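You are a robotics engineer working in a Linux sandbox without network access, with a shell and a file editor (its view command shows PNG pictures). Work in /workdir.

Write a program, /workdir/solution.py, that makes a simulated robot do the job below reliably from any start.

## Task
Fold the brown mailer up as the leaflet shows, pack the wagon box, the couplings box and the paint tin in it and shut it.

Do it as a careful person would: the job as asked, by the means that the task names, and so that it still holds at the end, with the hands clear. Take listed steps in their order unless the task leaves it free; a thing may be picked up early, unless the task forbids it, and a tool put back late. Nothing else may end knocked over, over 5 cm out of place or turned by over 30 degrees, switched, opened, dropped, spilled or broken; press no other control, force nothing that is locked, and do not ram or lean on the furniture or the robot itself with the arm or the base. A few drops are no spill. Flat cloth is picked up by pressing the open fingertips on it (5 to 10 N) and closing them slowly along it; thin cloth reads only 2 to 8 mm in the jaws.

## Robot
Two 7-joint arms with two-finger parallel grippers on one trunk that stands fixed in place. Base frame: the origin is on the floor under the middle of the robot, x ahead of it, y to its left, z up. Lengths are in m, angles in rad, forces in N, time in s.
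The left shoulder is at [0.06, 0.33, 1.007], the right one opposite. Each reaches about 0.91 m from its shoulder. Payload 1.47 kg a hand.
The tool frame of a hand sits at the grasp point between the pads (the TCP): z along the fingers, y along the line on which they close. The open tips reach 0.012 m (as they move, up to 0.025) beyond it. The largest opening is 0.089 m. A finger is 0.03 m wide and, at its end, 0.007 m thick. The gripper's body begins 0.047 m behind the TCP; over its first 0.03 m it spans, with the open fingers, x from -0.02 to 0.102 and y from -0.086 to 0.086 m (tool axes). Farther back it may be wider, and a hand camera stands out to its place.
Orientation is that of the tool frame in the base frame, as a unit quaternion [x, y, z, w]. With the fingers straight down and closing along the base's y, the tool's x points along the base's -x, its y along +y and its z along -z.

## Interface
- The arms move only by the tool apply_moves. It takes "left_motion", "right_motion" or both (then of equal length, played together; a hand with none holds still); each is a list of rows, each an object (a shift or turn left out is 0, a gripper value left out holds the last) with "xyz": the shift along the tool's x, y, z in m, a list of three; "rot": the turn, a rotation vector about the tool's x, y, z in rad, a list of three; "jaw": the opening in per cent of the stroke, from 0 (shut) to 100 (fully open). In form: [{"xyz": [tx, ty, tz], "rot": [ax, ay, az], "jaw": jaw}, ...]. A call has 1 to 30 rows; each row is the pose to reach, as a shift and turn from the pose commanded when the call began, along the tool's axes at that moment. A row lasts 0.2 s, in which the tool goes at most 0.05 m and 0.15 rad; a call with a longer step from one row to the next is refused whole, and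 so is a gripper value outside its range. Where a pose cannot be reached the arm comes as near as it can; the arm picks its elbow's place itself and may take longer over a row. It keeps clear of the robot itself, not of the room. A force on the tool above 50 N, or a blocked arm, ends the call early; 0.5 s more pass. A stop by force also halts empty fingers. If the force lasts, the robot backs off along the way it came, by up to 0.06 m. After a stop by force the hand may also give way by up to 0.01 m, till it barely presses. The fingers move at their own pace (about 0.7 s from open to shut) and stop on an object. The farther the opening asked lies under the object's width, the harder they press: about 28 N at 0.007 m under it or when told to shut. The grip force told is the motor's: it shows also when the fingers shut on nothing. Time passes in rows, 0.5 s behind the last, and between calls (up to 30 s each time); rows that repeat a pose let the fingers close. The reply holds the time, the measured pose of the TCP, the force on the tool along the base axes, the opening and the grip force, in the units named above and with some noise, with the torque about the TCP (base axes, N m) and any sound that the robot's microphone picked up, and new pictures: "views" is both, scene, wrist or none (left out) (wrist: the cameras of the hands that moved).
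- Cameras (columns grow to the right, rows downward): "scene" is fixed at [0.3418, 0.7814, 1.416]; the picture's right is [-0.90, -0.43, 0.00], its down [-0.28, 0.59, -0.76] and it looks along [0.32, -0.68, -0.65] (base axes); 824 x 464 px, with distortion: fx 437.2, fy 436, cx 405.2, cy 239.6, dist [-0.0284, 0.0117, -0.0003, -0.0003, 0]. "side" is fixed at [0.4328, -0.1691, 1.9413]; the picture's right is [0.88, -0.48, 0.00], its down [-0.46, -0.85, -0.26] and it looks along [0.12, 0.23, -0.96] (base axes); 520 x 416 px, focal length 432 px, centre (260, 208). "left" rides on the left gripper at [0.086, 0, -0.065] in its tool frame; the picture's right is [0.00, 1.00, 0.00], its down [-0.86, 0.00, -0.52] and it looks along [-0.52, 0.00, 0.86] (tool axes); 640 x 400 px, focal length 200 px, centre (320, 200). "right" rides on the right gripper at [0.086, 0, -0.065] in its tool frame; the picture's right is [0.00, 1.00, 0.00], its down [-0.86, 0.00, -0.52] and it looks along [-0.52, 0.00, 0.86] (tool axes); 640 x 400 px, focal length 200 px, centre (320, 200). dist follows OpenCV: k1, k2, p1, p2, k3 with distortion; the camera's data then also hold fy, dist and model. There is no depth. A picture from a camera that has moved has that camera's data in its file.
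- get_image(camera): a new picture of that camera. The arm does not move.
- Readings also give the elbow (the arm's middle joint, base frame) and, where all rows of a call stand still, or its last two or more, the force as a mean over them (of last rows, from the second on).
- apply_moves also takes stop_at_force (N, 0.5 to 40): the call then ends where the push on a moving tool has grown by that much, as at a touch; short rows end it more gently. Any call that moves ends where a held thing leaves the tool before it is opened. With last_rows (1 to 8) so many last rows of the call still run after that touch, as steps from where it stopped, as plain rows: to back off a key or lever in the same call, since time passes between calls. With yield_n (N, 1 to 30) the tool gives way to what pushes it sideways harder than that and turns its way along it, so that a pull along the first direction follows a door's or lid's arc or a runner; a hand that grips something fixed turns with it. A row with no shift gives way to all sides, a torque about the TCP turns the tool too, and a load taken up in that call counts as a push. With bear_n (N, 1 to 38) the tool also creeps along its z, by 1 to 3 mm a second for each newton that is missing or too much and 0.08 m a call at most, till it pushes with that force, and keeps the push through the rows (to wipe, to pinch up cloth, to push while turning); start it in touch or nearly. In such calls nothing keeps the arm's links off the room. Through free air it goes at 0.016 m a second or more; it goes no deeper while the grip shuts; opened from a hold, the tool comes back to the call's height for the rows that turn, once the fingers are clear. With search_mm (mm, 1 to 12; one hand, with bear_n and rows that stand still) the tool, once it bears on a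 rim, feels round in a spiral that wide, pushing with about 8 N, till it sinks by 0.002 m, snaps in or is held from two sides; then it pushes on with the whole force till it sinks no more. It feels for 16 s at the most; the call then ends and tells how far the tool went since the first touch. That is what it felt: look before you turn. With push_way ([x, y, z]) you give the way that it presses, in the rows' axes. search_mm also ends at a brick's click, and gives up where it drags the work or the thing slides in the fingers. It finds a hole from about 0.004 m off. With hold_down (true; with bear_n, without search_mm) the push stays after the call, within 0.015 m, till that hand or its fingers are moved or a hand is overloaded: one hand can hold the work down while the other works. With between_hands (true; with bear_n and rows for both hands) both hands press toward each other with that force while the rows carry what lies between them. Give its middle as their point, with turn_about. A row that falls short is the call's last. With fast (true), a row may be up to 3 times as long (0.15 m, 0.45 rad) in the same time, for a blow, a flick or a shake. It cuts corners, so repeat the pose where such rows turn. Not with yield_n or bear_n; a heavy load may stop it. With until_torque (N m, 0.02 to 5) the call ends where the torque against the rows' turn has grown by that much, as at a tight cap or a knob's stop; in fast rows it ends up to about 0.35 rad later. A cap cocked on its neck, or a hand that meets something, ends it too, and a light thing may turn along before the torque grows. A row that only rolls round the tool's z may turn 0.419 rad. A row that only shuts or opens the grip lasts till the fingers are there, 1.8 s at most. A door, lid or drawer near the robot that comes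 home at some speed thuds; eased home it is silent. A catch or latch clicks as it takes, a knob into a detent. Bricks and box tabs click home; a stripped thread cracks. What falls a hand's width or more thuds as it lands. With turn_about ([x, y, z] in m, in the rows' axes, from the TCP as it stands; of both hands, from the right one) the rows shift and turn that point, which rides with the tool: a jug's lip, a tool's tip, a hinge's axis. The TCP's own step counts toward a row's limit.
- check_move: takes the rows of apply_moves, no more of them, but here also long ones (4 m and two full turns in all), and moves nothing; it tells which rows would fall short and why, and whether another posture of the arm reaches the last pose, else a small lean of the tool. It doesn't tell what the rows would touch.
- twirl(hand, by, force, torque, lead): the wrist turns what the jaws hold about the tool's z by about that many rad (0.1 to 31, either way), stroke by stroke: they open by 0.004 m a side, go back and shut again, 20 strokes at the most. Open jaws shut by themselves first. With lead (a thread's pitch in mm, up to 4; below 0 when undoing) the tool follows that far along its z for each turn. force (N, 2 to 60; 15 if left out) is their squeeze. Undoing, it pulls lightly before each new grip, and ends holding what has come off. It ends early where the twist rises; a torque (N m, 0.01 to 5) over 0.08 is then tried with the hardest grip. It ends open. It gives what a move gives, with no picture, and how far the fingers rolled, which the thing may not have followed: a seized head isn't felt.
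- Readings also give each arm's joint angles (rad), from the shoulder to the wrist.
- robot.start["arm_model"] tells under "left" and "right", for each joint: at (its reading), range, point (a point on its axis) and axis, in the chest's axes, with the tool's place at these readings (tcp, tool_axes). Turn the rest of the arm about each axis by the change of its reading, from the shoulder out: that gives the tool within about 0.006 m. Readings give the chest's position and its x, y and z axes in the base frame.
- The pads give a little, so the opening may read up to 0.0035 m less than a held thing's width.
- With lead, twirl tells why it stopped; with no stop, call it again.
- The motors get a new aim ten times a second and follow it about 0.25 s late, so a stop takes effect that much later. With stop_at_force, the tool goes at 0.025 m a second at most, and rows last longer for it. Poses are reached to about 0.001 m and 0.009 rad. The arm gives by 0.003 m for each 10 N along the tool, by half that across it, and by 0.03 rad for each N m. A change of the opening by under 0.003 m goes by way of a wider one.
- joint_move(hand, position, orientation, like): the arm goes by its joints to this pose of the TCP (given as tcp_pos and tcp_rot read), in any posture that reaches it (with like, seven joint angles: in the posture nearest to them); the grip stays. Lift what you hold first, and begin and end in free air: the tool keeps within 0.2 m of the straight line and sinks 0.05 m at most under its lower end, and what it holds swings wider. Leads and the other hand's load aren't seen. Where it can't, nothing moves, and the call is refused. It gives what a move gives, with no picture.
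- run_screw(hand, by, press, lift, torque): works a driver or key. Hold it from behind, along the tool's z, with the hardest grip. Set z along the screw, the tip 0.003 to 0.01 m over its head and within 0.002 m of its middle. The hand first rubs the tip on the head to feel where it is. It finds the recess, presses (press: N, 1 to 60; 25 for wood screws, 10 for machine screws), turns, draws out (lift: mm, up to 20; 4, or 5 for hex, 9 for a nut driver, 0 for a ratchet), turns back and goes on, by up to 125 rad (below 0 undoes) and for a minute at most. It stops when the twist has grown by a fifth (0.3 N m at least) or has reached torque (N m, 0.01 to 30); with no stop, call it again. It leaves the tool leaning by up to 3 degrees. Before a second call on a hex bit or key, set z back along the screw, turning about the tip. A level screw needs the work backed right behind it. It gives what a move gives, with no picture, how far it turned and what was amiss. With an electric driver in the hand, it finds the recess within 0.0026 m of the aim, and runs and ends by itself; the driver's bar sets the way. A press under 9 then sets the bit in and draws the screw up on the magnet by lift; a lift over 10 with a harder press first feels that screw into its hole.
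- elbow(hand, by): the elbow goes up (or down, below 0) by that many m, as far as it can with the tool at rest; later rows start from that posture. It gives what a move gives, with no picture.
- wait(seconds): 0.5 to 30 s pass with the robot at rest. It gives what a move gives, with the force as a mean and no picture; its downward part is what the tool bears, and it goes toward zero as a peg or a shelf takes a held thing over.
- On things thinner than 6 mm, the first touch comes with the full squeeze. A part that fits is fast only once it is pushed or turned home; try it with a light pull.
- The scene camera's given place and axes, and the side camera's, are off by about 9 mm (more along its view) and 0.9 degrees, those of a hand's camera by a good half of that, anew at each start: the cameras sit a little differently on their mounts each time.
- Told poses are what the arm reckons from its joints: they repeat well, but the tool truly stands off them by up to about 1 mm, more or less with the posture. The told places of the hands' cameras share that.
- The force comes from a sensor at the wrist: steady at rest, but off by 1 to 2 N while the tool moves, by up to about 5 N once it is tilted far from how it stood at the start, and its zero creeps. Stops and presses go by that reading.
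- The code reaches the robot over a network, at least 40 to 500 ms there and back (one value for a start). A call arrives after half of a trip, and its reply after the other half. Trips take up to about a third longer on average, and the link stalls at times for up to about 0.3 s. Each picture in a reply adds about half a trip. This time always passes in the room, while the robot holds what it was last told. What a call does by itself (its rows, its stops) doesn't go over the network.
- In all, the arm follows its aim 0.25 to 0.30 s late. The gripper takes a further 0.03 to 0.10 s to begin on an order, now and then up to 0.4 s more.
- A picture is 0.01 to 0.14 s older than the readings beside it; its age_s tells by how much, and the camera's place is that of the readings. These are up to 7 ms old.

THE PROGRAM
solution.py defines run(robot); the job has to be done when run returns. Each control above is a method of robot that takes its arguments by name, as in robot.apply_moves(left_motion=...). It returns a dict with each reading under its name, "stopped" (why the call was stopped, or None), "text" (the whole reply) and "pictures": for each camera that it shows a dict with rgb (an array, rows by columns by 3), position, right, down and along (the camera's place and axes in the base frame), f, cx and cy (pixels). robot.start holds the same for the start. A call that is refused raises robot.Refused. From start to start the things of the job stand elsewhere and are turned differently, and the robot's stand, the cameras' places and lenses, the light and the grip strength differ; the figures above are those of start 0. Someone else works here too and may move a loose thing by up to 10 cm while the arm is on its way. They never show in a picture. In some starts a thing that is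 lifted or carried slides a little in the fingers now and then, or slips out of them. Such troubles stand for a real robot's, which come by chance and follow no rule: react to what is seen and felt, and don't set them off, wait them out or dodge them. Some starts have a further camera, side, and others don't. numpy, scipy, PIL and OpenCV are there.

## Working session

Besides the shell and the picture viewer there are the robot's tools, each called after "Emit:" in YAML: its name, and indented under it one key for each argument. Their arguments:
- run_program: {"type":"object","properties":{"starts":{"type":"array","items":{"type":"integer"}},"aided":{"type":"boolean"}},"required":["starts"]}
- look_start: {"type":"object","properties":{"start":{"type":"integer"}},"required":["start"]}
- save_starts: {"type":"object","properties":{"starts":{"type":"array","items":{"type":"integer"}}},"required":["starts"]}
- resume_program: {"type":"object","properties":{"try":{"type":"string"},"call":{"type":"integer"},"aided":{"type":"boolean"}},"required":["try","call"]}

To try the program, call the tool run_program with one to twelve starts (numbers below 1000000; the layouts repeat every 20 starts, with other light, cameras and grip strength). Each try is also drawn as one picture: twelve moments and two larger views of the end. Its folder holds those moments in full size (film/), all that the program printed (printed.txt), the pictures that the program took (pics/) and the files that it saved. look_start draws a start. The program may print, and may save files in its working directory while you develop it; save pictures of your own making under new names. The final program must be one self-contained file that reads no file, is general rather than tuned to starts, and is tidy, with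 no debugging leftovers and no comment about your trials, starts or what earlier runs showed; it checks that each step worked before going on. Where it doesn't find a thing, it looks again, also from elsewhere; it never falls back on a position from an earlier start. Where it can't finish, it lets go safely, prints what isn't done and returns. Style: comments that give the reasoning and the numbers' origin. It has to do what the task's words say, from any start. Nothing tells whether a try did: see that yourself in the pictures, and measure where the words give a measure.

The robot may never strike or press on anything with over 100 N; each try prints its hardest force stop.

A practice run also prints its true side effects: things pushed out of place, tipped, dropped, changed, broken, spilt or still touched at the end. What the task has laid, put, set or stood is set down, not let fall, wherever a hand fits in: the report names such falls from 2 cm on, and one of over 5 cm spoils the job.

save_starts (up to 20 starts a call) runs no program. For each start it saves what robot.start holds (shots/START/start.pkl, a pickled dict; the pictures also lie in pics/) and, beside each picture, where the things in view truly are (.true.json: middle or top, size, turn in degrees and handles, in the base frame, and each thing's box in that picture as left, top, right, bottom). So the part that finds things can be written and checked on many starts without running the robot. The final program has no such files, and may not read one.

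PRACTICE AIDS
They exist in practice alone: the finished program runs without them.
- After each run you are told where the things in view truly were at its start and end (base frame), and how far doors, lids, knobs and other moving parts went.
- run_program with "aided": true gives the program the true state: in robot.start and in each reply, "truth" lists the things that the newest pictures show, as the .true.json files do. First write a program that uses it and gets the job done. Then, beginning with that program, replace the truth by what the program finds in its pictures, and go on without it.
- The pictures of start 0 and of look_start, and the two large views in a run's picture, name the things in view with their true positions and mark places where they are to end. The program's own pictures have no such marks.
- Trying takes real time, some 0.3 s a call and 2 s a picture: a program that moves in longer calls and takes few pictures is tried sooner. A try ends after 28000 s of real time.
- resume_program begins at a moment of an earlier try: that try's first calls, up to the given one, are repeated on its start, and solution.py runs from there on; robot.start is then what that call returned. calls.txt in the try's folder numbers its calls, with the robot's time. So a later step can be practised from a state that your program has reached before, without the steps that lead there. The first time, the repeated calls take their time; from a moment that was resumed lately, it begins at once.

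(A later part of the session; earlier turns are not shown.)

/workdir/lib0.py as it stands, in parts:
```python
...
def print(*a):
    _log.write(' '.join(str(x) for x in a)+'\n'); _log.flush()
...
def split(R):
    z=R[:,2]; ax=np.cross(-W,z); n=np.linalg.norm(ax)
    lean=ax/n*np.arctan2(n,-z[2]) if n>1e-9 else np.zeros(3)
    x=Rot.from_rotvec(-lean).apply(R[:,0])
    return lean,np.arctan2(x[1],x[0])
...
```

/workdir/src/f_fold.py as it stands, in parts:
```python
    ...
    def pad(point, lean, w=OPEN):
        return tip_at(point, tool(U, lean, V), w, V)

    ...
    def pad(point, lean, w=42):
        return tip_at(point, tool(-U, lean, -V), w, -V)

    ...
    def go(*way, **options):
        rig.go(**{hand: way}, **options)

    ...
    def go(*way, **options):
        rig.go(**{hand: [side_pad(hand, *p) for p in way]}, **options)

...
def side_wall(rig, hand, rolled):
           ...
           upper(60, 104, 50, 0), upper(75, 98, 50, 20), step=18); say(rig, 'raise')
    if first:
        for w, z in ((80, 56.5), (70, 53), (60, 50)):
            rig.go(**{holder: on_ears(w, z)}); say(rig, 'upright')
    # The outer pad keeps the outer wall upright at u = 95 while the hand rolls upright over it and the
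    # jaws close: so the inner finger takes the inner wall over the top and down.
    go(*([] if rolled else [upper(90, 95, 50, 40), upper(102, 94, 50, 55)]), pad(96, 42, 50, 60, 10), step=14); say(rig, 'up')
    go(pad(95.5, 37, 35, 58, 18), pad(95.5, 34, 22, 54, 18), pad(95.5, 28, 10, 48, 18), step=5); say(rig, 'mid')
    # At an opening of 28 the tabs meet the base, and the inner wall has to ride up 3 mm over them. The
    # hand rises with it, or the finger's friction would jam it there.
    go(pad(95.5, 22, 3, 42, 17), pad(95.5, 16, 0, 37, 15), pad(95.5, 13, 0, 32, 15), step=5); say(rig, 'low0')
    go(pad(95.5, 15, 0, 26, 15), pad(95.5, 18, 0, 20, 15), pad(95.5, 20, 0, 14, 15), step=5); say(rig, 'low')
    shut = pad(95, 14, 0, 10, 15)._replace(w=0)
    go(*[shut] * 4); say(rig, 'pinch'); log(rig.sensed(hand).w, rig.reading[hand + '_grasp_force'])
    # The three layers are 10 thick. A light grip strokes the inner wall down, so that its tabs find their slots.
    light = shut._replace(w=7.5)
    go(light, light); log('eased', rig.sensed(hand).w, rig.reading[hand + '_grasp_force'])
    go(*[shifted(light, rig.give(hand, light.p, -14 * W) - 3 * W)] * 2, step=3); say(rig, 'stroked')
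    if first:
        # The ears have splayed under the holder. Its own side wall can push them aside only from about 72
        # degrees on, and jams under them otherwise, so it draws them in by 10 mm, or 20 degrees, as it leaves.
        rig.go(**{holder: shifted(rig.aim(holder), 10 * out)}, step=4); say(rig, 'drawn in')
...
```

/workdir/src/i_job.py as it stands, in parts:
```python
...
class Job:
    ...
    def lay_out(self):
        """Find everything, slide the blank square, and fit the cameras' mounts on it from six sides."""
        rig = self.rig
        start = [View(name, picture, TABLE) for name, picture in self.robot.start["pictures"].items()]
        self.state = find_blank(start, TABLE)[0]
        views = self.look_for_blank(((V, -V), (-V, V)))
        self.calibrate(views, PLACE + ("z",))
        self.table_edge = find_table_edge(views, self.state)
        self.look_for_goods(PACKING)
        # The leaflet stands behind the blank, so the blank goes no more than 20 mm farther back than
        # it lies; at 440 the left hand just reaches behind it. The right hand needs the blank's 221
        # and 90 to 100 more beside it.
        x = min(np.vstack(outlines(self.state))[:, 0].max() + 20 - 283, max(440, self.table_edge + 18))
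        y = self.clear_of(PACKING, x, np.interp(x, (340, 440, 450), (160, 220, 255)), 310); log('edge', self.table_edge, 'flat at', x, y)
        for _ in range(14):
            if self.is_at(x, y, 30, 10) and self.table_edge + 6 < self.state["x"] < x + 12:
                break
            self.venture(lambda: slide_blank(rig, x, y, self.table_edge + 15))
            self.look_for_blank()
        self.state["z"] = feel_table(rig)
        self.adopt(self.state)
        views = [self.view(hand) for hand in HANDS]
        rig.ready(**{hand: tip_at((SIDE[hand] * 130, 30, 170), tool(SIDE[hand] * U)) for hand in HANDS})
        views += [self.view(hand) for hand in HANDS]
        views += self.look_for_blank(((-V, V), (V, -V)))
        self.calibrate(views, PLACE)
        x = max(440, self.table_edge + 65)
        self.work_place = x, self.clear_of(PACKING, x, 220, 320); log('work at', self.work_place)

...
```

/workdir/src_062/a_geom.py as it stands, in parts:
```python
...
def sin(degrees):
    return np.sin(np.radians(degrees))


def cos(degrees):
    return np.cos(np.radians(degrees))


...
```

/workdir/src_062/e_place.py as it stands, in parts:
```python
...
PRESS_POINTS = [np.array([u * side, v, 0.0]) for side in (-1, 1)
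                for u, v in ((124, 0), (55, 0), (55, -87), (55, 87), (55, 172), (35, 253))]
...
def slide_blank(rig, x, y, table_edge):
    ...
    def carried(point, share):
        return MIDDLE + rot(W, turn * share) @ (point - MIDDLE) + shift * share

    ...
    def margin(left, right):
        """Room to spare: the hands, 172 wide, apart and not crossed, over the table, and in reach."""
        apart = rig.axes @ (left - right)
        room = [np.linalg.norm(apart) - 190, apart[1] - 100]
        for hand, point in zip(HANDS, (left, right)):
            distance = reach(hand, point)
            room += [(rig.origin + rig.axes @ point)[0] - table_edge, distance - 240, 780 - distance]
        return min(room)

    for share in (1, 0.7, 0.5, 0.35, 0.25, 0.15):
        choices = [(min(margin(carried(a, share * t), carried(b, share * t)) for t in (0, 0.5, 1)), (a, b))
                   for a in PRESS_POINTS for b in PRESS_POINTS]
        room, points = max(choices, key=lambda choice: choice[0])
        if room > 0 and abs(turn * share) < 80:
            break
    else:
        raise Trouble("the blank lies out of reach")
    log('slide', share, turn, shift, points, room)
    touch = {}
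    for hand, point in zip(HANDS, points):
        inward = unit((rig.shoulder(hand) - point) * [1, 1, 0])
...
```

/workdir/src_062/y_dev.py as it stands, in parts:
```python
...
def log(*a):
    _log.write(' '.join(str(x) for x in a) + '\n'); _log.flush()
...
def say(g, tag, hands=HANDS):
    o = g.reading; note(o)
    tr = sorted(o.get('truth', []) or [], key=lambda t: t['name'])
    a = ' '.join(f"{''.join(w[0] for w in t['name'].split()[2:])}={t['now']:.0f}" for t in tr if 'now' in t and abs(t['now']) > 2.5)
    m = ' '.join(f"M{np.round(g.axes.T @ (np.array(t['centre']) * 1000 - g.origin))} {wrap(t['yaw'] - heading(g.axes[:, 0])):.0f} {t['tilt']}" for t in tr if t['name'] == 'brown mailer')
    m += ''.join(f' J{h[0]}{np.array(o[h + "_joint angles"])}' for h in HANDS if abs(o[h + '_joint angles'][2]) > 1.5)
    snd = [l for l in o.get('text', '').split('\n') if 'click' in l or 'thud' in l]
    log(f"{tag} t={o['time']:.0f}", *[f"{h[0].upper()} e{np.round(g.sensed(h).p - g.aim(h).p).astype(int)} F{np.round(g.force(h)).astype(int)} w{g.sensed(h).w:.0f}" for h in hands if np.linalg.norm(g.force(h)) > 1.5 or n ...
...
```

Emit:
resume_program:
  try: "062_start87"
  call: 186
  aided: true

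```text
start 87: the program ran to its end; ended at 599 s after 87 calls; force stops 0; side effects: none; picture: runs/063_start87/film.png
truly, at the start (base frame, m): brown mailer middle [0.361, 0.179, 0.741], turned -74.0 degrees; wagon box middle [0.565, -0.185, 0.761], turned 157.0 degrees; brown mailer inside top [0.365, 0.18, 0.743], turned -74.0 degrees; couplings box middle [0.592, -0.109, 0.756], turned 146.0 degrees; paint tin middle [0.643, -0.051, 0.761], turned 153.0 degrees; brown mailer left back ear middle [0.412, 0.313, 0.741], turned to 0.0 degrees (shut 90.0, open 0.0); brown mailer left lid wing middle [0.499, 0.327, 0.741], turned to 0.0 degrees (shut 90.0, open 0.0); brown mailer back wall middle [0.445, 0.203, 0.741], turned to -0.0 degrees (shut 90.0, open 0.0); brown mailer lid middle [0.527, 0.226, 0.741], turned to -0.0 degrees (shut 90.0, open 0.0); brown mailer left outer wall middle [0.327, 0.298, 0.741], turned to -0.0 degrees (shut 90.0, open 0.0); brown mailer left wall top middle [0.318, 0.331, 0.741], turned to 0.0 degrees (shut 90.0, open 0.0); brown mailer tuck flap middle [0.605, 0.248, 0.741], turned to -0.0 degrees (shut 90.0, open 0.0); brown mailer left inner wall middle [0.309, 0.363, 0.741], turned to 0.0 degrees (shut 90.0, open 0.0); brown mailer right lid wing middle [0.556, 0.126, 0.741], turned to 0.0 degrees (shut 90.0, open 0.0); brown mailer right back ear middle [0.475, 0.092, 0.741], turned to 0.0 degrees (shut 90.0, open 0.0); brown mailer left front ear middle [0.247, 0.266, 0.741], turned to -0.0 degrees (shut 90.0, open 0.0)
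truly, at the end (base frame, m): brown mailer middle [0.437, 0.142, 0.741], turned -89.0 degrees; wagon box middle [0.421, 0.166, 0.758], turned -89.0 degrees; brown mailer inside top [0.441, 0.142, 0.743], turned -89.0 degrees; couplings box middle [0.465, 0.166, 0.753], turned -89.0 degrees; paint tin middle [0.439, 0.093, 0.758], turned -142.0 degrees; brown mailer lid middle [0.521, 0.144, 0.851], turned to -24.9 degrees (shut 90.0, open 0.0); brown mailer tuck flap middle [0.551, 0.144, 0.927], turned to 17.0 degrees (shut 90.0, open 0.0); brown mailer right wall top middle [0.439, 0.052, 0.803], turned to 89.1 degrees (shut 90.0, open 0.0); brown mailer right lid wing middle [0.522, 0.039, 0.853], turned to 5.0 degrees (shut 90.0, open 0.0); brown mailer front wall middle [0.379, 0.141, 0.772], turned to 87.3 degrees (shut 90.0, open 0.0); brown mailer right inner wall middle [0.439, 0.056, 0.773], turned to 90.2 degrees (shut 90.0, open 0.0); brown mailer right outer wall middle [0.439, 0.048, 0.772], turned to 89.5 degrees (shut 90.0, open 0.0); brown mailer right front ear middle [0.406, 0.051, 0.772], turned to 89.5 degrees (shut 90.0, open 0.0); brown mailer back wall middle [0.495, 0.143, 0.772], turned to 87.6 degrees (shut 90.0, open 0.0); brown mailer right back ear middle [0.472, 0.053, 0.772], turned to 89.5 degrees (shut 90.0, open 0.0); brown mailer left wall top middle [0.435, 0.232, 0.802], turned to 93.1 degrees (shut 90.0, open 0.0)
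truly, parts that move: brown mailer left back ear turns from 90 (shut) to 0 (open) degrees: 0 at the start, 0 to 147 on the way, 89.5 at the end; brown mailer left lid wing turns from 90 (shut) to 0 (open) degrees: 0 at the start, -0.1 to 0.3 on the way, -0.1 at the end; brown mailer back wall turns from 90 (shut) to 0 (open) degrees: -0 at the start, -0 to 131.6 on the way, 87.6 at the end; brown mailer lid turns from 90 (shut) to 0 (open) degrees: -0 at the start, -53.2 to 28.5 on the way, -24.9 at the end; brown mailer left outer wall turns from 90 (shut) to 0 (open) degrees: -0 at the start, -0 to 90.4 on the way, 89.5 at the end; brown mailer left wall top turns from 90 (shut) to 0 (open) degrees: 0 at the start, 0 to 99.4 on the way, 93.1 at the end; brown mailer tuck flap turns from 90 (shut) to 0 (open) degrees: -0 at the start, -0 to 41.8 on the way, 17 at the end; brown mailer left inner wall turns from 90 (shut) to 0 (open) degrees: 0 at the start, 0 to 108.5 on the way, 86.2 at the end
The mailer is folded, packed and shut.
```

```bash
cd /workdir; W=200 ./lh 063 87 "lock the left" | sed -E 's/R e\[[^]]*\] F\[[^]]*\] w0//' | grep -v "^raise\|^share" | head -60
```

```text
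STEP lock the left side wall call=186 t=418
up t=442 L e[1 -1 0] F[-1 -1 3] w60  | fw=87 liw=13 lwt=48 riw=90 rwt=89 M[-1 3 2] 0 0
mid t=444 L e[0 -1 0] F[-1 0 3] w48  | fw=87 liw=27 lwt=99 riw=90 rwt=89 M[-1 3 2] 0 0
low0 t=446 L e[-1 -1 1] F[-4 0 4] w30  | fw=87 liw=58 lwt=99 riw=90 rwt=89 M[-1 3 2] 0 0
low t=448 L e[1 -1 -2] F[1 2 -4] w18  | fw=87 liw=95 lwt=76 riw=90 rwt=89 M[-1 2 3] 0 0
pinch t=449 L e[-1 -1 3] F[-3 -2 8] w9  | fw=87 liw=108 lwt=72 riw=90 rwt=89 M[-1 3 2] 0 0
9.2 17.6
eased 9.2 17.6
HEARD ['heard: click, click']
stroked t=453 L e[0 3 10] F[-4 -6 27] w10  | fw=87 liw=100 lwt=80 riw=90 rwt=89 M[-1 3 2] 0 0 | heard: click, click
open t=454  | fw=87 liw=99 lwt=80 riw=90 rwt=89 M[-1 3 2] 0 0
seat t=459 L e[0 7 13] F[0 -1 23] w0  | bw=88 fw=87 liw=86 lwt=94 riw=90 rwt=89 M[-1 3 2] 0 0
away t=462 L e[0 0 1] F[-1 1 1] w0  | bw=88 fw=87 liw=86 l=-24 riw=90 rwt=89 M[-1 3 2] 0 0
clicks 2
LOOK v2 t=472 (438,222,739.4,-90) err[-2.2 -0.3 -0.3] front=88 back=89 lid=62 tuck=81 lo=89 lt=81 li=99 ro=88 rt=81 ri=99
STEP pack the goods call=213 t=472
drag grip t=481 | bw=88 liw=86 lwt=93 l=-24 rlw=5 rwt=89 tf=18 M[0 2 3] 0 0
3.0
dragged t=484 | bw=88 liw=86 lwt=93 l=-24 rlw=5 rwt=89 tf=17 M[0 4 2] 0 0
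LOOK v4 t=491 (434,141,739.4,-90) err[-0.6 -0.5 -0.4] front=88 back=90 lid=63 tuck=80 lo=89 lt=81 li=99 ro=88 rt=81 ri=99
wagon box (array([325.6, 130.8, 6]), 157)
at t=504 | lwt=93 l=-24 riw=90 rlw=5 rwt=89 tf=17 M[-1 0 2] 0 0
grip t=505 | lwt=93 l=-24 riw=90 rlw=5 rwt=89 tf=17 M[-1 0 2] 0 0
41.099999999999994 [0.2 0.4 0.1]
down t=515 | bw=88 fw=87 liw=86 lwt=93 riw=90 rwt=89 M[-1 0 2] 0 0 | stopped in row 6 (right hand)
[-0.8 1.2 -0.4]
packed t=518 | bw=88 fw=87 lwt=93 l=-24 riw=90 rlw=5 rwt=89 tf=17 M[-1 0 2] 0 0
LOOK v7 t=525 (432,142,739.4,-90) err[-1.9 -0.3 -0.3] front=88 back=89 lid=62 tuck=80 lo=89 lt=81 li=99 ro=88 rt=81 ri=99
wagon box (array([-24.9, -13.9, 3]), 90)
couplings box (array([250.7, 160.3, 6]), -34)
at t=541 | lwt=93 l=-24 riw=90 rlw=5 rwt=89 tf=17 M[0 2 2] 0 0
grip t=544 | lwt=93 l=-24 riw=90 rlw=5 rwt=89 tf=17 M[0 2 2] 0 0
51.1 [0.4 0.4 0]
down t=553 | bw=88 fw=87 liw=86 lwt=93 l=-24 riw=90 M[-1 2 2] 0 0 | stopped in row 6 (right hand)
[-1.2 0.1 -0.5]
packed t=556 | bw=88 fw=87 l=-24 riw=90 rlw=5 rwt=89 tf=17 M[-1 2 2] 0 0
LOOK v11 t=560 (433,142,739.4,-90) err[-1.7 -0.2 -0.2] front=88 back=89 lid=62 tuck=80 lo=89 lt=81 li=99 ro=88 rt=81 ri=99
wagon box (array([-24.6, -13.9, 3]), 90)
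couplings box (array([-23.3, 30.4, 3]), 91)
paint tin (array([192.9, 210.5, 6]), 51)
at t=578 | bw=88 lwt=93 l=-24 riw=90 rlw=5 rwt=89 tf=17 M[-1 1 2] 0 0
grip t=579 | bw=88 lwt=93 l=-24 riw=90 rlw=5 rwt=89 tf=17 M[-1 1 2] 0 0
34.0 [0 0.3 0]
down t=588 | bw=88 fw=87 liw=86 lwt=93 l=-25 riw=90 rlw=5 rwt=89 M[-1 2 2] 0 0 | stopped in row 5 (right hand)
[-0.6 0.3 -0.1]
packed t=591 | bw=88 fw=87 l=-25 riw=90 rlw=5 rwt=89 tf=17 M[0 4 2] 1 0
LOOK v15 t=595 (435,142,739.4,-89) err[-1.6 -0.4 -0.2] front=88 back=89 lid=61 tuck=79 lo=89 lt=81 li=99 ro=88 rt=81 ri=99
wagon box (array([-24.5, -13.4, 3]), 91)
couplings box (array([-23.4, 31 , 3]), 90)
paint tin (array([50.5, 3.8, 3]), 38)
22:05:58
```

```bash
cd /workdir && grep -ho "limit at [0-9]* N" runs/0[4-6]*/calls.txt runs/0[4-6]*/log.txt runs/0[4-6]*/printed.txt 2>/dev/null | sort | uniq -c; head -30 runs/062_start90/calls.txt | cut -c1-200; cat > sl.py <<'E'
import glob,re,numpy as np
rows=[]
for f in sorted(glob.glob('runs/05[5-9]_*/log.txt')+glob.glob('runs/06*/log.txt')):
    t=open(f).read(); t=t[:t.find('STEP raise the back')]
    for m in re.finditer(r'slide (\S+) (\S+) \[(.*?)\] \(array\(\[(.*?)\]\), array\(\[(.*?)\]\)\).*?\n(.*?)(?=LOOK)',t,re.S):
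        sh,turn=float(m[1]),float(m[2]); s=np.array(m[3].split(),float); P=[np.array(m[i].split(','),float) for i in (4,5)]
        b=m[6]; on=re.search(r'on blank.*',b); F=[int(x.split()[2]) for x in re.findall(r'F\[(.*?)\]',on[0])] if on else []
        st=re.findall(r'RESUME stopped in row (\d+) \((\w)',b)
        a=np.radians(turn*sh); R=np.array([[np.cos(a),-np.sin(a),0],[np.sin(a),np.cos(a),0],[0,0,1]]); M=np.array([0,60,0])
        mv=[np.round(M+R@(p-M)+s*sh-p)[:2] for p in P]
        rows.append((len(st)>0,f[5:16],P[0][:2],mv[0],P[1][:2],mv[1],F,st))
print(len(rows),sum(r[0] for r in rows))
for r in rows:
    if r[0]: print(*r[1:])
print('--- no stop, long strokes')
for r in rows:
    if not r[0] and np.linalg.norm(r[5])>90 and r[5][0]<-60: print(*r[1:])
E
python3 sl.py
```

```text
     30 limit at 50 N
      2 limit at 55 N
      2 limit at 57 N
      6 limit at 58 N
      2 limit at 62 N
      2 limit at 68 N
      2 limit at 71 N
1 3.7 s joint_move
2 5.8 s joint_move
3 6.1 s get_image
4 6.6 s get_image
5 11.0 s joint_move
6 15.6 s joint_move
7 15.9 s get_image
8 16.4 s get_image
9 20.4 s apply_moves
10 20.7 s get_image
11 25.3 s joint_move
12 27.7 s apply_moves
13 29.6 s apply_moves
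14 30.8 s apply_moves
15 32.0 s apply_moves
16 34.1 s apply_moves
17 36.1 s apply_moves
18 37.7 s apply_moves
19 39.6 s apply_moves
20 42.0 s apply_moves
21 42.4 s get_image
22 42.9 s get_image
23 44.9 s apply_moves
24 46.7 s apply_moves
25 48.2 s apply_moves
26 49.9 s apply_moves
27 50.3 s get_image
28 50.8 s get_image
29 54.2 s apply_moves
30 54.5 s get_image
128 20
057_start3/ [-55. 172.] [-104.   69.] [190.   0.] [-162.    7.] [7, 10] [('6', 'r'), ('5', 'r')]
057_start5/ [-55.  87.] [-113.  -38.] [190.   0.] [-102.   98.] [9, 8] [('3', 'r'), ('4', 'r')]
057_start5/ [-55. 172.] [-121.  -38.] [190.   0.] [-71.  84.] [5, 9] [('7', 'r')]
057_start8/ [-55.  87.] [-74. -50.] [190.   0.] [-78. 135.] [9, 12] [('3', 'r'), ('6', 'r'), ('5', 'r')]
059_start29 [-124.    0.] [145. -47.] [-35. 253.] [-148. -126.] [3, 5] [('7', 'r')]
059_start30 [-55.   0.] [-133.  -55.] [190.   0.] [-171.   75.] [8, 11] [('3', 'r'), ('4', 'r')]
059_start30 [-55. 172.] [-197.  -75.] [190.   0.] [-143.   72.] [5, 10] [('4', 'r'), ('8', 'r'), ('4', 'r')]
059_start31 [-35. 253.] [-116.   33.] [190.   0.] [-132.   19.] [6, 7] [('3', 'r'), ('9', 'r')]
060_start40 [-190.    0.] [ 0. -4.] [55. 87.] [  9. -37.] [7, 5] [('4', 'l')]
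060_start43 [-55. 172.] [-104.   69.] [190.   0.] [-163.    7.] [8, 9] [('4', 'r'), ('7', 'r'), ('5', 'r')]
060_start45 [-55.  87.] [-113.  -38.] [190.   0.] [-103.   98.] [8, 10] [('4', 'r'), ('7', 'r')]
060_start48 [-55.  87.] [-74. -53.] [190.   0.] [-80. 136.] [14, 16] [('3', 'r'), ('5', 'r')]
060_start48 [-55.  87.] [-50. -33.] [190.   0.] [-43. 118.] [14, 16] [('4', 'r'), ('6', 'r')]
060_start48 [-55. 172.] [-68. -30.] [190.   0.] [-18.  89.] [13, 14] [('2', 'r'), ('5', 'r'), ('4', 'r')]
060_start50 [-55.   0.] [-134.  -54.] [190.   0.] [-170.   75.] [7, 9] [('3', 'r'), ('4', 'r')]
060_start50 [-55.  87.] [-156.  -65.] [190.   0.] [-146.   72.] [7, 6] [('5', 'r'), ('5', 'r')]
062_start83 [-55. 172.] [-105.   70.] [124.   0.] [-162.   26.] [9, 12] [('8', 'r'), ('4', 'r')]
062_start85 [-124.    0.] [-59. -55.] [124.   0.] [-90.  64.] [14, 10] [('2', 'r')]
062_start89 [-55. -87.] [222.  98.] [-35. 253.] [-126. -149.] [3, 6] [('7', 'r')]
062_start90 [-124.    0.] [-121.  -92.] [124.   0.] [-159.   41.] [13, 9] [('3', 'r'), ('7', 'r'), ('6', 'r')]
--- no stop, long strokes
056_start9/ [124.   0.] [ 10. 144.] [-35. 253.] [-128.  -77.] [6, 7] []
057_start9/ [ 55. -87.] [126. 219.] [ 35. 253.] [-190.  -69.] [5, 7] []
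059_start24 [-55. 172.] [-5. 46.] [190.   0.] [-162.  -68.] [5, 5] []
059_start26 [-190.    0.] [-82. -30.] [124.   0.] [-91.  46.] [11, 10] []
059_start29 [-55. -87.] [208. 104.] [-35. 253.] [-140. -143.] [3, 5] []
059_start29 [-55. -87.] [156.  65.] [ 55. 172.] [-122.   32.] [3, 4] []
059_start29 [-190.    0.] [207. -96.] [ 55. 172.] [-118.   21.] [3, 4] []
059_start37 [-55. 172.] [84. 41.] [190.   0.] [-133.  -85.] [5, 9] []
059_start39 [-190.    0.] [ -11. -119.] [124.   0.] [-68.  62.] [8, 6] []
060_start49 [-55. -87.] [222.  99.] [-35. 253.] [-126. -149.] [5, 7] []
060_start49 [-55. -87.] [193.  61.] [ 55. 172.] [-109.    7.] [7, 7] []
060_start49 [-190.    0.] [ 242. -126.] [ 55. 172.] [-100.  -15.] [5, 4] []
060_start50 [-55. 172.] [-124.  -56.] [190.   0.] [-77.  48.] [6, 8] []
061_start64 [-124.    0.] [-94. 123.] [124.   0.] [-147.  -29.] [12, 7] []
061_start66 [-124.    0.] [-87. -11.] [ 55. 172.] [-129.   24.] [13, 6] []
061_start69 [ 55. -87.] [135. 205.] [ 55. 172.] [-117.    3.] [8, 6] []
061_start71 [-124.    0.] [-131.   35.] [ 55. 172.] [-123.   26.] [5, 4] []
061_start77 [-55. 172.] [86. 39.] [124.   0.] [-112.  -36.] [10, 10] []
061_start79 [-124.    0.] [-21. -83.] [124.   0.] [-68.  61.] [6, 8] []
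062_start79 [-124.    0.] [-21. -83.] [124.   0.] [-67.  61.] [8, 7] []
062_start89 [-55. -87.] [190.  61.] [ 55. 172.] [-115.    6.] [4, 4] []
062_start89 [-124.    0.] [195. -56.] [ 55. 172.] [-111.  -15.] [4, 3] []
```

```bash
cd /workdir && grep -l "limit at [67][0-9] N" runs/0[4-6]*/*.txt | head; grep -h -B3 "limit at [67][0-9] N" runs/0[4-6]*/log.txt | cut -c1-200 | head -30; cat slsim.py
```

```text
runs/057_start5/log.txt
runs/057_start5/printed.txt
runs/057_start7/log.txt
runs/057_start7/printed.txt
mid t=552 L e[-3  2  4] F[-7  4  6] w53 R e[-3  4 14] F[ 1 -1 17] w0 | fw=83 lbe=100 lfe=100 liw=74 low=91 lwt=61 rbe=89 rfe=89 riw=99 row=90 rwt=80 M[ 0. -0.  1.] 1 0 | 
RESUME stopped in row 7 (left hand): the force on the tool passed its limit a 0
RESUME stopped in row 3 (left hand): the force on the tool passed its limit a 0
TROUBLE stopped in row 3 (left hand): the force on the tool passed its limit at 71 N (the readings are from after the stop); the commanded pose is now the measured one ['act:1261', 'side_wall:868', 'g
--
mid t=596 L e[-4  3  3] F[-7  3  6] w53 R e[-4  3 14] F[ 1 -1 16] w0 | fw=83 lbe=99 lfe=99 liw=72 low=91 lwt=65 rbe=89 rfe=89 riw=99 row=90 rwt=80 M[1. 0. 1.] 1 0 | 
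RESUME stopped in row 7 (left hand): the force on the tool passed its limit a 0
RESUME stopped in row 3 (left hand): the force on the tool passed its limit a 0
TROUBLE stopped in row 3 (left hand): the force on the tool passed its limit at 68 N (the readings are from after the stop); the commanded pose is now the measured one ['act:1261', 'side_wall:868', 'g
--
mid t=597 L e[-4  3  4] F[-7  3  6] w51 R e[-5  3 14] F[ 2 -1 18] w0 | bw=83 lbe=99 lfe=99 liw=73 low=91 lwt=65 rbe=89 rfe=89 riw=100 row=90 rwt=80 M[ 2. -0.  1.] 1 0 | 
RESUME stopped in row 7 (left hand): the force on the tool passed its limit a 0
RESUME stopped in row 3 (left hand): the force on the tool passed its limit a 0
TROUBLE stopped in row 3 (left hand): the force on the tool passed its limit at 62 N (the readings are from after the stop); the commanded pose is now the measured one ['act:1261', 'side_wall:868', 'g
# offline: does slide_blank find press points from every layout, with a lagging blank?
import glob,re,sys,json
for f in ('a_geom','b_rig','c_shape','e_place'): exec(open(f'src/{f}.py').read())
def log(*a):
    global L; L=a
class Stop(Exception): pass
class R(Rig):
    def __init__(s): pass
    def ready(s,**k): raise Stop
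seen={}
for f in sorted(glob.glob('runs/05[5-9]_*/log.txt')+glob.glob('runs/06*/log.txt')):
    t=open(f).read(); m=re.findall(r'LOOK v4 t=\d+ \((\d+),(-?\d+),[\d.]+,(-?\d+)\)',t); e=re.search(r'edge ([\d.]+) flat at ([\d.]+) ([\d.]+)',t)
    if m and e: seen[int(f.split('start')[1].split('/')[0])%20]=[float(v) for v in (*m[-1],*e.groups())]
for k,(x,y,yaw,edge,X,Y) in sorted(seen.items()):
    out=[]
    for n in range(14):
        if np.hypot(x-X,y-Y)<30 and abs(wrap(yaw+90))<10 and edge+6<x<X+12: break
        r=R(); r.origin=np.array([x,y,740.]); r.axes=rot(W,yaw)
        try: slide_blank(r,X,Y,edge+15)
        except Stop: pass
        except Trouble: out.append('FAIL'); break
        _,share,turn,shift,pts,room=L
        out.append(f'{share}:{pts[0][0]:.0f},{pts[0][1]:.0f}/{pts[1][0]:.0f},{pts[1][1]:.0f}({room:.0f})')
        mid=r.origin+r.axes@(MIDDLE+shift*share*0.65); yaw+=turn*share*0.4; x,y=(mid-rot(W,yaw)@MIDDLE)[:2]
    print(k,len(out),*out[:5])
```

```bash
cd /workdir && python3 slsim.py > /tmp/a.txt; python3 - <<'E'
p='src/e_place.py'; s=open(p).read()
old=s[s.index("    for share in (1, 0.7"):s.index("        room, points = max(")]
new='''    def buckles(point, share):
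        """A side wall or the tuck that is pushed far toward its crease lifts it, and jolts the hand."""
        outward = np.sign(point[0]) * U if abs(point[0]) > 100 else V if point[1] > 230 else 0 * V
        return (carried(point, share) - point) @ outward < -45

    for share in (1, 0.7, 0.5, 0.35, 0.25, 0.15):
        usable = [point for point in PRESS_POINTS if not buckles(point, share)]
        choices = [(min(margin(carried(a, share * t), carried(b, share * t)) for t in (0, 0.5, 1)), (a, b))
                   for a in usable for b in usable]
'''
open(p,'w').write(s.replace(old,new))
E
python3 slsim.py > /tmp/b.txt; cat /tmp/a.txt; echo; cat /tmp/b.txt
```

```text
0 2 1:-124,0/124,0(3) 1:-124,0/124,0(26)
1 1 1:-124,0/124,0(58)
2 1 1:-55,172/124,0(58)
3 2 1:-55,172/124,0(58) 1:-55,172/124,0(58)
4 2 1:-124,0/124,0(58) 1:-55,172/124,0(58)
5 1 1:-124,0/124,0(56)
6 1 1:-124,0/55,172(58)
7 1 1:-55,172/124,0(53)
8 2 1:-124,0/124,0(50) 1:-124,0/55,172(58)
9 7 0.35:-55,-87/-35,253(36) 0.35:-55,-87/55,172(55) 0.5:-124,0/55,172(36) 0.7:-124,0/55,87(4) 0.7:-124,0/55,87(3)
10 1 1:-124,0/124,0(46)
11 1 1:-124,0/55,172(58)
12 1 1:-124,0/124,0(58)
13 2 1:-55,172/124,0(36) 1:-55,172/124,0(58)
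14 1 1:-55,172/124,0(58)
15 2 1:-55,172/124,0(32) 1:-55,172/124,0(58)
16 1 1:-124,0/124,0(58)
17 2 1:-55,172/124,0(21) 1:-55,172/124,0(57)
18 3 0.7:-124,0/124,0(56) 1:-124,0/124,0(16) 1:-124,0/124,0(30)
19 1 1:-124,0/124,0(58)

0 2 1:-124,0/124,0(3) 1:-124,0/124,0(26)
1 1 1:-124,0/124,0(58)
2 1 1:-55,172/124,0(58)
3 2 1:-124,0/55,172(39) 1:-55,172/124,0(58)
4 2 1:-124,0/55,87(9) 1:-55,172/124,0(58)
5 1 1:-124,0/55,172(48)
6 1 1:-124,0/55,172(58)
7 1 1:-55,172/124,0(53)
8 2 1:-124,0/55,172(32) 1:-124,0/55,172(58)
9 8 0.35:55,-87/55,172(36) 0.35:-55,-87/55,172(55) 0.5:-55,0/55,172(14) 0.5:-55,0/55,172(14) 0.5:-55,0/55,172(14)
10 1 1:-124,0/55,172(43)
11 1 1:-124,0/55,172(58)
12 1 1:-124,0/55,172(55)
13 2 1:-55,172/124,0(36) 1:-55,172/124,0(58)
14 1 1:-55,172/124,0(58)
15 2 1:-55,172/124,0(32) 1:-55,172/124,0(58)
16 1 1:-124,0/124,0(58)
17 2 1:-124,0/55,-87(9) 1:-55,172/124,0(57)
18 3 0.7:-124,0/124,0(56) 1:-124,0/124,0(16) 1:-124,0/124,0(30)
19 1 1:-124,0/55,-87(9)
```

```bash
cd /workdir && python3 - <<'E'
p='src/f_fold.py'; s=open(p).read()
old=s[s.index("    # At an opening of 28 the tabs"):s.index("    go(pad(95.5, 15, 0, 26, 15)")]
new='''    go(pad(95.5, 22, 3, 42, 17), pad(95.5, 16, 0, 37, 15), pad(95.5, 13, 0, 32, 15), step=5); say(rig, 'low0')
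    # At an opening of 28 the tabs meet the base, and the inner wall has to ride up 3 mm on them. The
    # hand rises with it, or the finger's friction would jam it there.
'''
open(p,'w').write(s.replace(old,new))
p='src/i_job.py'; s=open(p).read()
s=s.replace("for _ in range(14):","for _ in range(18):")
open(p,'w').write(s)
E
./mk && python3 smoke.py | tail -2
```

```text
built 1672 lines 22:07:32
The mailer is folded, packed and shut.
616.9999999999997
```

Emit:
run_program:
  starts: [109,103,104,105,108,110,112,117,119,107,100,118]
  aided: true

```text
start 109: the program ran to its end; ended at 819 s after 414 calls; force stops 0; side effects: none; picture: runs/064_start109/film.png
truly, at the start (base frame, m): brown mailer middle [0.689, 0.263, 0.741], turned 122.0 degrees; wagon box middle [0.609, -0.276, 0.761], turned -175.0 degrees; brown mailer inside top [0.686, 0.26, 0.743], turned 122.0 degrees; couplings box middle [0.598, -0.196, 0.756], turned 174.0 degrees; paint tin middle [0.617, -0.121, 0.761], turned -179.0 degrees; brown mailer right lid wing middle [0.487, 0.259, 0.741], turned to 0.0 degrees (shut 90.0, open 0.0); brown mailer right back ear middle [0.555, 0.314, 0.741], turned to 0.0 degrees (shut 90.0, open 0.0); brown mailer lid middle [0.543, 0.171, 0.741], turned to -0.0 degrees (shut 90.0, open 0.0); brown mailer tuck flap middle [0.474, 0.127, 0.741], turned to -0.0 degrees (shut 90.0, open 0.0); brown mailer back wall middle [0.615, 0.216, 0.741], turned to -0.0 degrees (shut 90.0, open 0.0); brown mailer right outer wall middle [0.623, 0.368, 0.741], turned to -0.0 degrees (shut 90.0, open 0.0); brown mailer right wall top middle [0.605, 0.396, 0.741], turned to 0.0 degrees (shut 90.0, open 0.0); brown mailer right inner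 wall middle [0.587, 0.424, 0.741], turned to 0.0 degrees (shut 90.0, open 0.0); goods board middle [0.608, -0.201, 0.743], turned -179.0 degrees; brown mailer left lid wing middle [0.598, 0.082, 0.741], turned to 0.0 degrees (shut 90.0, open 0.0); brown mailer left back ear middle [0.678, 0.12, 0.741], turned to 0.0 degrees (shut 90.0, open 0.0)
truly, at the end (base frame, m): brown mailer middle [0.461, 0.132, 0.741], turned -92.0 degrees; wagon box middle [0.44, 0.155, 0.758], turned -92.0 degrees; brown mailer inside top [0.465, 0.132, 0.743], turned -92.0 degrees; couplings box middle [0.489, 0.153, 0.753], turned -91.0 degrees; paint tin middle [0.459, 0.079, 0.758], turned -111.0 degrees; brown mailer right wall top middle [0.459, 0.042, 0.803], turned to 88.2 degrees (shut 90.0, open 0.0); brown mailer left wall top middle [0.463, 0.222, 0.803], turned to 89.4 degrees (shut 90.0, open 0.0); brown mailer right outer wall middle [0.459, 0.038, 0.772], turned to 89.5 degrees (shut 90.0, open 0.0); brown mailer right back ear middle [0.492, 0.041, 0.772], turned to 89.5 degrees (shut 90.0, open 0.0); brown mailer left back ear middle [0.496, 0.221, 0.772], turned to 89.5 degrees (shut 90.0, open 0.0); brown mailer right lid wing middle [0.464, 0.049, 0.778], turned to 89.0 degrees (shut 90.0, open 0.0); brown mailer left outer wall middle [0.464, 0.225, 0.772], turned to 89.5 degrees (shut 90.0, open 0.0); brown mailer right inner wall middle [0.459, 0.045, 0.773], turned to 91.1 degrees (shut 90.0, open 0.0); brown mailer left lid wing middle [0.468, 0.214, 0.778], turned to 89.0 degrees (shut 90.0, open 0.0); brown mailer left inner wall middle [0.463, 0.218, 0.773], turned to 89.9 degrees (shut 90.0, open 0.0); brown mailer right front ear middle [0.424, 0.043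, 0.773], turned to 89.4 degrees (shut 90.0, open 0.0)
truly, parts that move: brown mailer right lid wing turns from 90 (shut) to 0 (open) degrees: 0 at the start, 0 to 112.5 on the way, 89 at the end; brown mailer right back ear turns from 90 (shut) to 0 (open) degrees: 0 at the start, 0 to 144.8 on the way, 89.5 at the end; brown mailer lid turns from 90 (shut) to 0 (open) degrees: -0 at the start, -51.7 to 95 on the way, 95 at the end; brown mailer tuck flap turns from 90 (shut) to 0 (open) degrees: -0 at the start, -0 to 121.8 on the way, 83.9 at the end; brown mailer back wall turns from 90 (shut) to 0 (open) degrees: -0 at the start, -0.2 to 130.9 on the way, 87.3 at the end; brown mailer right outer wall turns from 90 (shut) to 0 (open) degrees: -0 at the start, -0.1 to 90.4 on the way, 89.5 at the end; brown mailer right wall top turns from 90 (shut) to 0 (open) degrees: 0 at the start, -0.2 to 97.9 on the way, 88.2 at the end; brown mailer right inner wall turns from 90 (shut) to 0 (open) degrees: 0 at the start, 0 to 108.3 on the way, 91.1 at the end
The mailer is folded, packed and shut.

start 103: the program ran to its end; ended at 784 s after 356 calls; force stops 2, the hardest at 50 N; side effects: none; picture: runs/064_start103/film.png
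truly, at the start (base frame, m): brown mailer middle [0.311, 0.021, 0.741], turned -79.0 degrees; wagon box middle [0.459, -0.352, 0.761], turned 178.0 degrees; brown mailer inside top [0.315, 0.022, 0.743], turned -79.0 degrees; couplings box middle [0.458, -0.271, 0.756], turned 166.0 degrees; paint tin middle [0.486, -0.199, 0.761], turned 173.0 degrees; brown mailer lid middle [0.481, 0.054, 0.741], turned to -0.0 degrees (shut 90.0, open 0.0); brown mailer back wall middle [0.397, 0.038, 0.741], turned to -0.0 degrees (shut 90.0, open 0.0); brown mailer left lid wing middle [0.461, 0.157, 0.741], turned to 0.0 degrees (shut 90.0, open 0.0); brown mailer tuck flap middle [0.561, 0.07, 0.741], turned to -0.0 degrees (shut 90.0, open 0.0); brown mailer left back ear middle [0.373, 0.15, 0.741], turned to 0.0 degrees (shut 90.0, open 0.0); brown mailer right lid wing middle [0.501, -0.048, 0.741], turned to 0.0 degrees (shut 90.0, open 0.0); brown mailer right back ear middle [0.417, -0.075, 0.741], turned to 0.0 degrees (shut 90.0, open 0.0); brown mailer left outer wall middle [0.288, 0.143, 0.741], turned to -0.0 degrees (shut 90.0, open 0.0); brown mailer left wall top middle [0.281, 0.176, 0.741], turned to 0.0 degrees (shut 90.0, open 0.0); goods board middle [0.467, -0.277, 0.743], turned 173.0 degrees; brown mailer right outer wall middle [0.335, -0.101, 0.741], turned to -0.0 degrees (shut 90.0, open 0.0)
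truly, at the end (base frame, m): brown mailer middle [0.404, 0.127, 0.741], turned -86.0 degrees; wagon box middle [0.389, 0.149, 0.758], turned -86.0 degrees; brown mailer inside top [0.408, 0.127, 0.743], turned -86.0 degrees; couplings box middle [0.434, 0.152, 0.753], turned -86.0 degrees; paint tin middle [0.412, 0.076, 0.758], turned -109.0 degrees; brown mailer right wall top middle [0.411, 0.037, 0.802], turned to 92.8 degrees (shut 90.0, open 0.0); brown mailer left wall top middle [0.397, 0.217, 0.802], turned to 94.1 degrees (shut 90.0, open 0.0); brown mailer right outer wall middle [0.412, 0.034, 0.772], turned to 89.5 degrees (shut 90.0, open 0.0); brown mailer right lid wing middle [0.413, 0.045, 0.778], turned to 89.0 degrees (shut 90.0, open 0.0); brown mailer left back ear middle [0.429, 0.219, 0.771], turned to 89.5 degrees (shut 90.0, open 0.0); brown mailer right inner wall middle [0.411, 0.041, 0.772], turned to 86.5 degrees (shut 90.0, open 0.0); brown mailer right back ear middle [0.443, 0.04, 0.771], turned to 89.5 degrees (shut 90.0, open 0.0); brown mailer right front ear middle [0.378, 0.034, 0.772], turned to 89.5 degrees (shut 90.0, open 0.0); brown mailer left outer wall middle [0.397, 0.22, 0.772], turned to 89.5 degrees (shut 90.0, open 0.0); brown mailer left lid wing middle [0.4, 0.209, 0.778], turned to 89.0 degrees (shut 90.0, open 0.0); brown mailer left inner wall middle [0.398, 0.213, 0.772], turned to 85.2 degrees (shut 90.0, open 0.0)
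truly, parts that move: brown mailer lid turns from 90 (shut) to 0 (open) degrees: -0 at the start, -52.3 to 92.6 on the way, 92.6 at the end; brown mailer back wall turns from 90 (shut) to 0 (open) degrees: -0 at the start, -0 to 133.5 on the way, 89.8 at the end; brown mailer left lid wing turns from 90 (shut) to 0 (open) degrees: 0 at the start, 0 to 111.5 on the way, 89 at the end; brown mailer tuck flap turns from 90 (shut) to 0 (open) degrees: -0 at the start, -1.3 to 120.4 on the way, 86.7 at the end; brown mailer left back ear turns from 90 (shut) to 0 (open) degrees: 0 at the start, 0 to 148 on the way, 89.5 at the end; brown mailer right lid wing turns from 90 (shut) to 0 (open) degrees: 0 at the start, 0 to 111.4 on the way, 89 at the end; brown mailer right back ear turns from 90 (shut) to 0 (open) degrees: 0 at the start, 0 to 146.8 on the way, 89.5 at the end; brown mailer left outer wall turns from 90 (shut) to 0 (open) degrees: -0 at the start, -0.1 to 90.4 on the way, 89.5 at the end
Broke off: stopped in row 5 (left hand): the force on the tool passed its limit at 50 N (the readings are from after the stop); the commanded pose is now the measured one
The mailer is folded, packed and shut.

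start 104: the program ran to its end; ended at 805 s after 346 calls; force stops 5, the hardest at 50 N; side effects: none; picture: runs/064_start104/film.png
truly, at the start (base frame, m): brown mailer middle [0.45, 0.115, 0.741], turned -64.0 degrees; wagon box middle [0.698, -0.181, 0.761], turned -59.0 degrees; brown mailer inside top [0.453, 0.116, 0.743], turned -64.0 degrees; couplings box middle [0.632, -0.226, 0.756], turned -70.0 degrees; paint tin middle [0.556, -0.243, 0.761], turned -63.0 degrees; brown mailer left outer wall middle [0.395, 0.226, 0.741], turned to -0.0 degrees (shut 90.0, open 0.0); brown mailer back wall middle [0.528, 0.153, 0.741], turned to -0.0 degrees (shut 90.0, open 0.0); brown mailer front wall middle [0.372, 0.077, 0.741], turned to 0.0 degrees (shut 90.0, open 0.0); brown mailer left back ear middle [0.476, 0.255, 0.741], turned to 0.0 degrees (shut 90.0, open 0.0); brown mailer left wall top middle [0.381, 0.257, 0.741], turned to 0.0 degrees (shut 90.0, open 0.0); brown mailer left front ear middle [0.322, 0.181, 0.741], turned to -0.0 degrees (shut 90.0, open 0.0); brown mailer left inner wall middle [0.366, 0.287, 0.741], turned to 0.0 degrees (shut 90.0, open 0.0); brown mailer right outer wall middle [0.504, 0.003, 0.741], turned to -0.0 degrees (shut 90.0, open 0.0); brown mailer lid middle [0.605, 0.19, 0.741], turned to -0.0 degrees (shut 90.0, open 0.0); brown mailer right front ear middle [0.423, -0.026, 0.741], turned to -0.0 degrees (shut 90.0, open 0.0); brown mailer right back ear middle [0.577, 0.049, 0.741], turned to 0.0 degrees (shut 90.0, open 0.0)
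truly, at the end (base frame, m): brown mailer middle [0.398, 0.127, 0.741], turned -89.0 degrees; wagon box middle [0.381, 0.151, 0.758], turned 91.0 degrees; brown mailer inside top [0.402, 0.127, 0.743], turned -89.0 degrees; couplings box middle [0.427, 0.15, 0.753], turned 90.0 degrees; paint tin middle [0.402, 0.076, 0.758], turned 19.0 degrees; brown mailer right wall top middle [0.4, 0.037, 0.803], turned to 88.9 degrees (shut 90.0, open 0.0); brown mailer left wall top middle [0.397, 0.218, 0.803], turned to 90.1 degrees (shut 90.0, open 0.0); brown mailer right outer wall middle [0.4, 0.034, 0.772], turned to 89.5 degrees (shut 90.0, open 0.0); brown mailer right lid wing middle [0.403, 0.045, 0.778], turned to 89.0 degrees (shut 90.0, open 0.0); brown mailer left back ear middle [0.429, 0.218, 0.771], turned to 89.5 degrees (shut 90.0, open 0.0); brown mailer right back ear middle [0.432, 0.038, 0.771], turned to 89.5 degrees (shut 90.0, open 0.0); brown mailer right inner wall middle [0.4, 0.041, 0.773], turned to 90.5 degrees (shut 90.0, open 0.0); brown mailer left outer wall middle [0.397, 0.221, 0.772], turned to 89.5 degrees (shut 90.0, open 0.0); brown mailer left lid wing middle [0.4, 0.21, 0.778], turned to 89.0 degrees (shut 90.0, open 0.0); brown mailer right front ear middle [0.367, 0.037, 0.772], turned to 89.5 degrees (shut 90.0, open 0.0); brown mailer left inner wall middle [0.397, 0.214, 0.773], turned to 89.2 degrees (shut 90.0, open 0.0)
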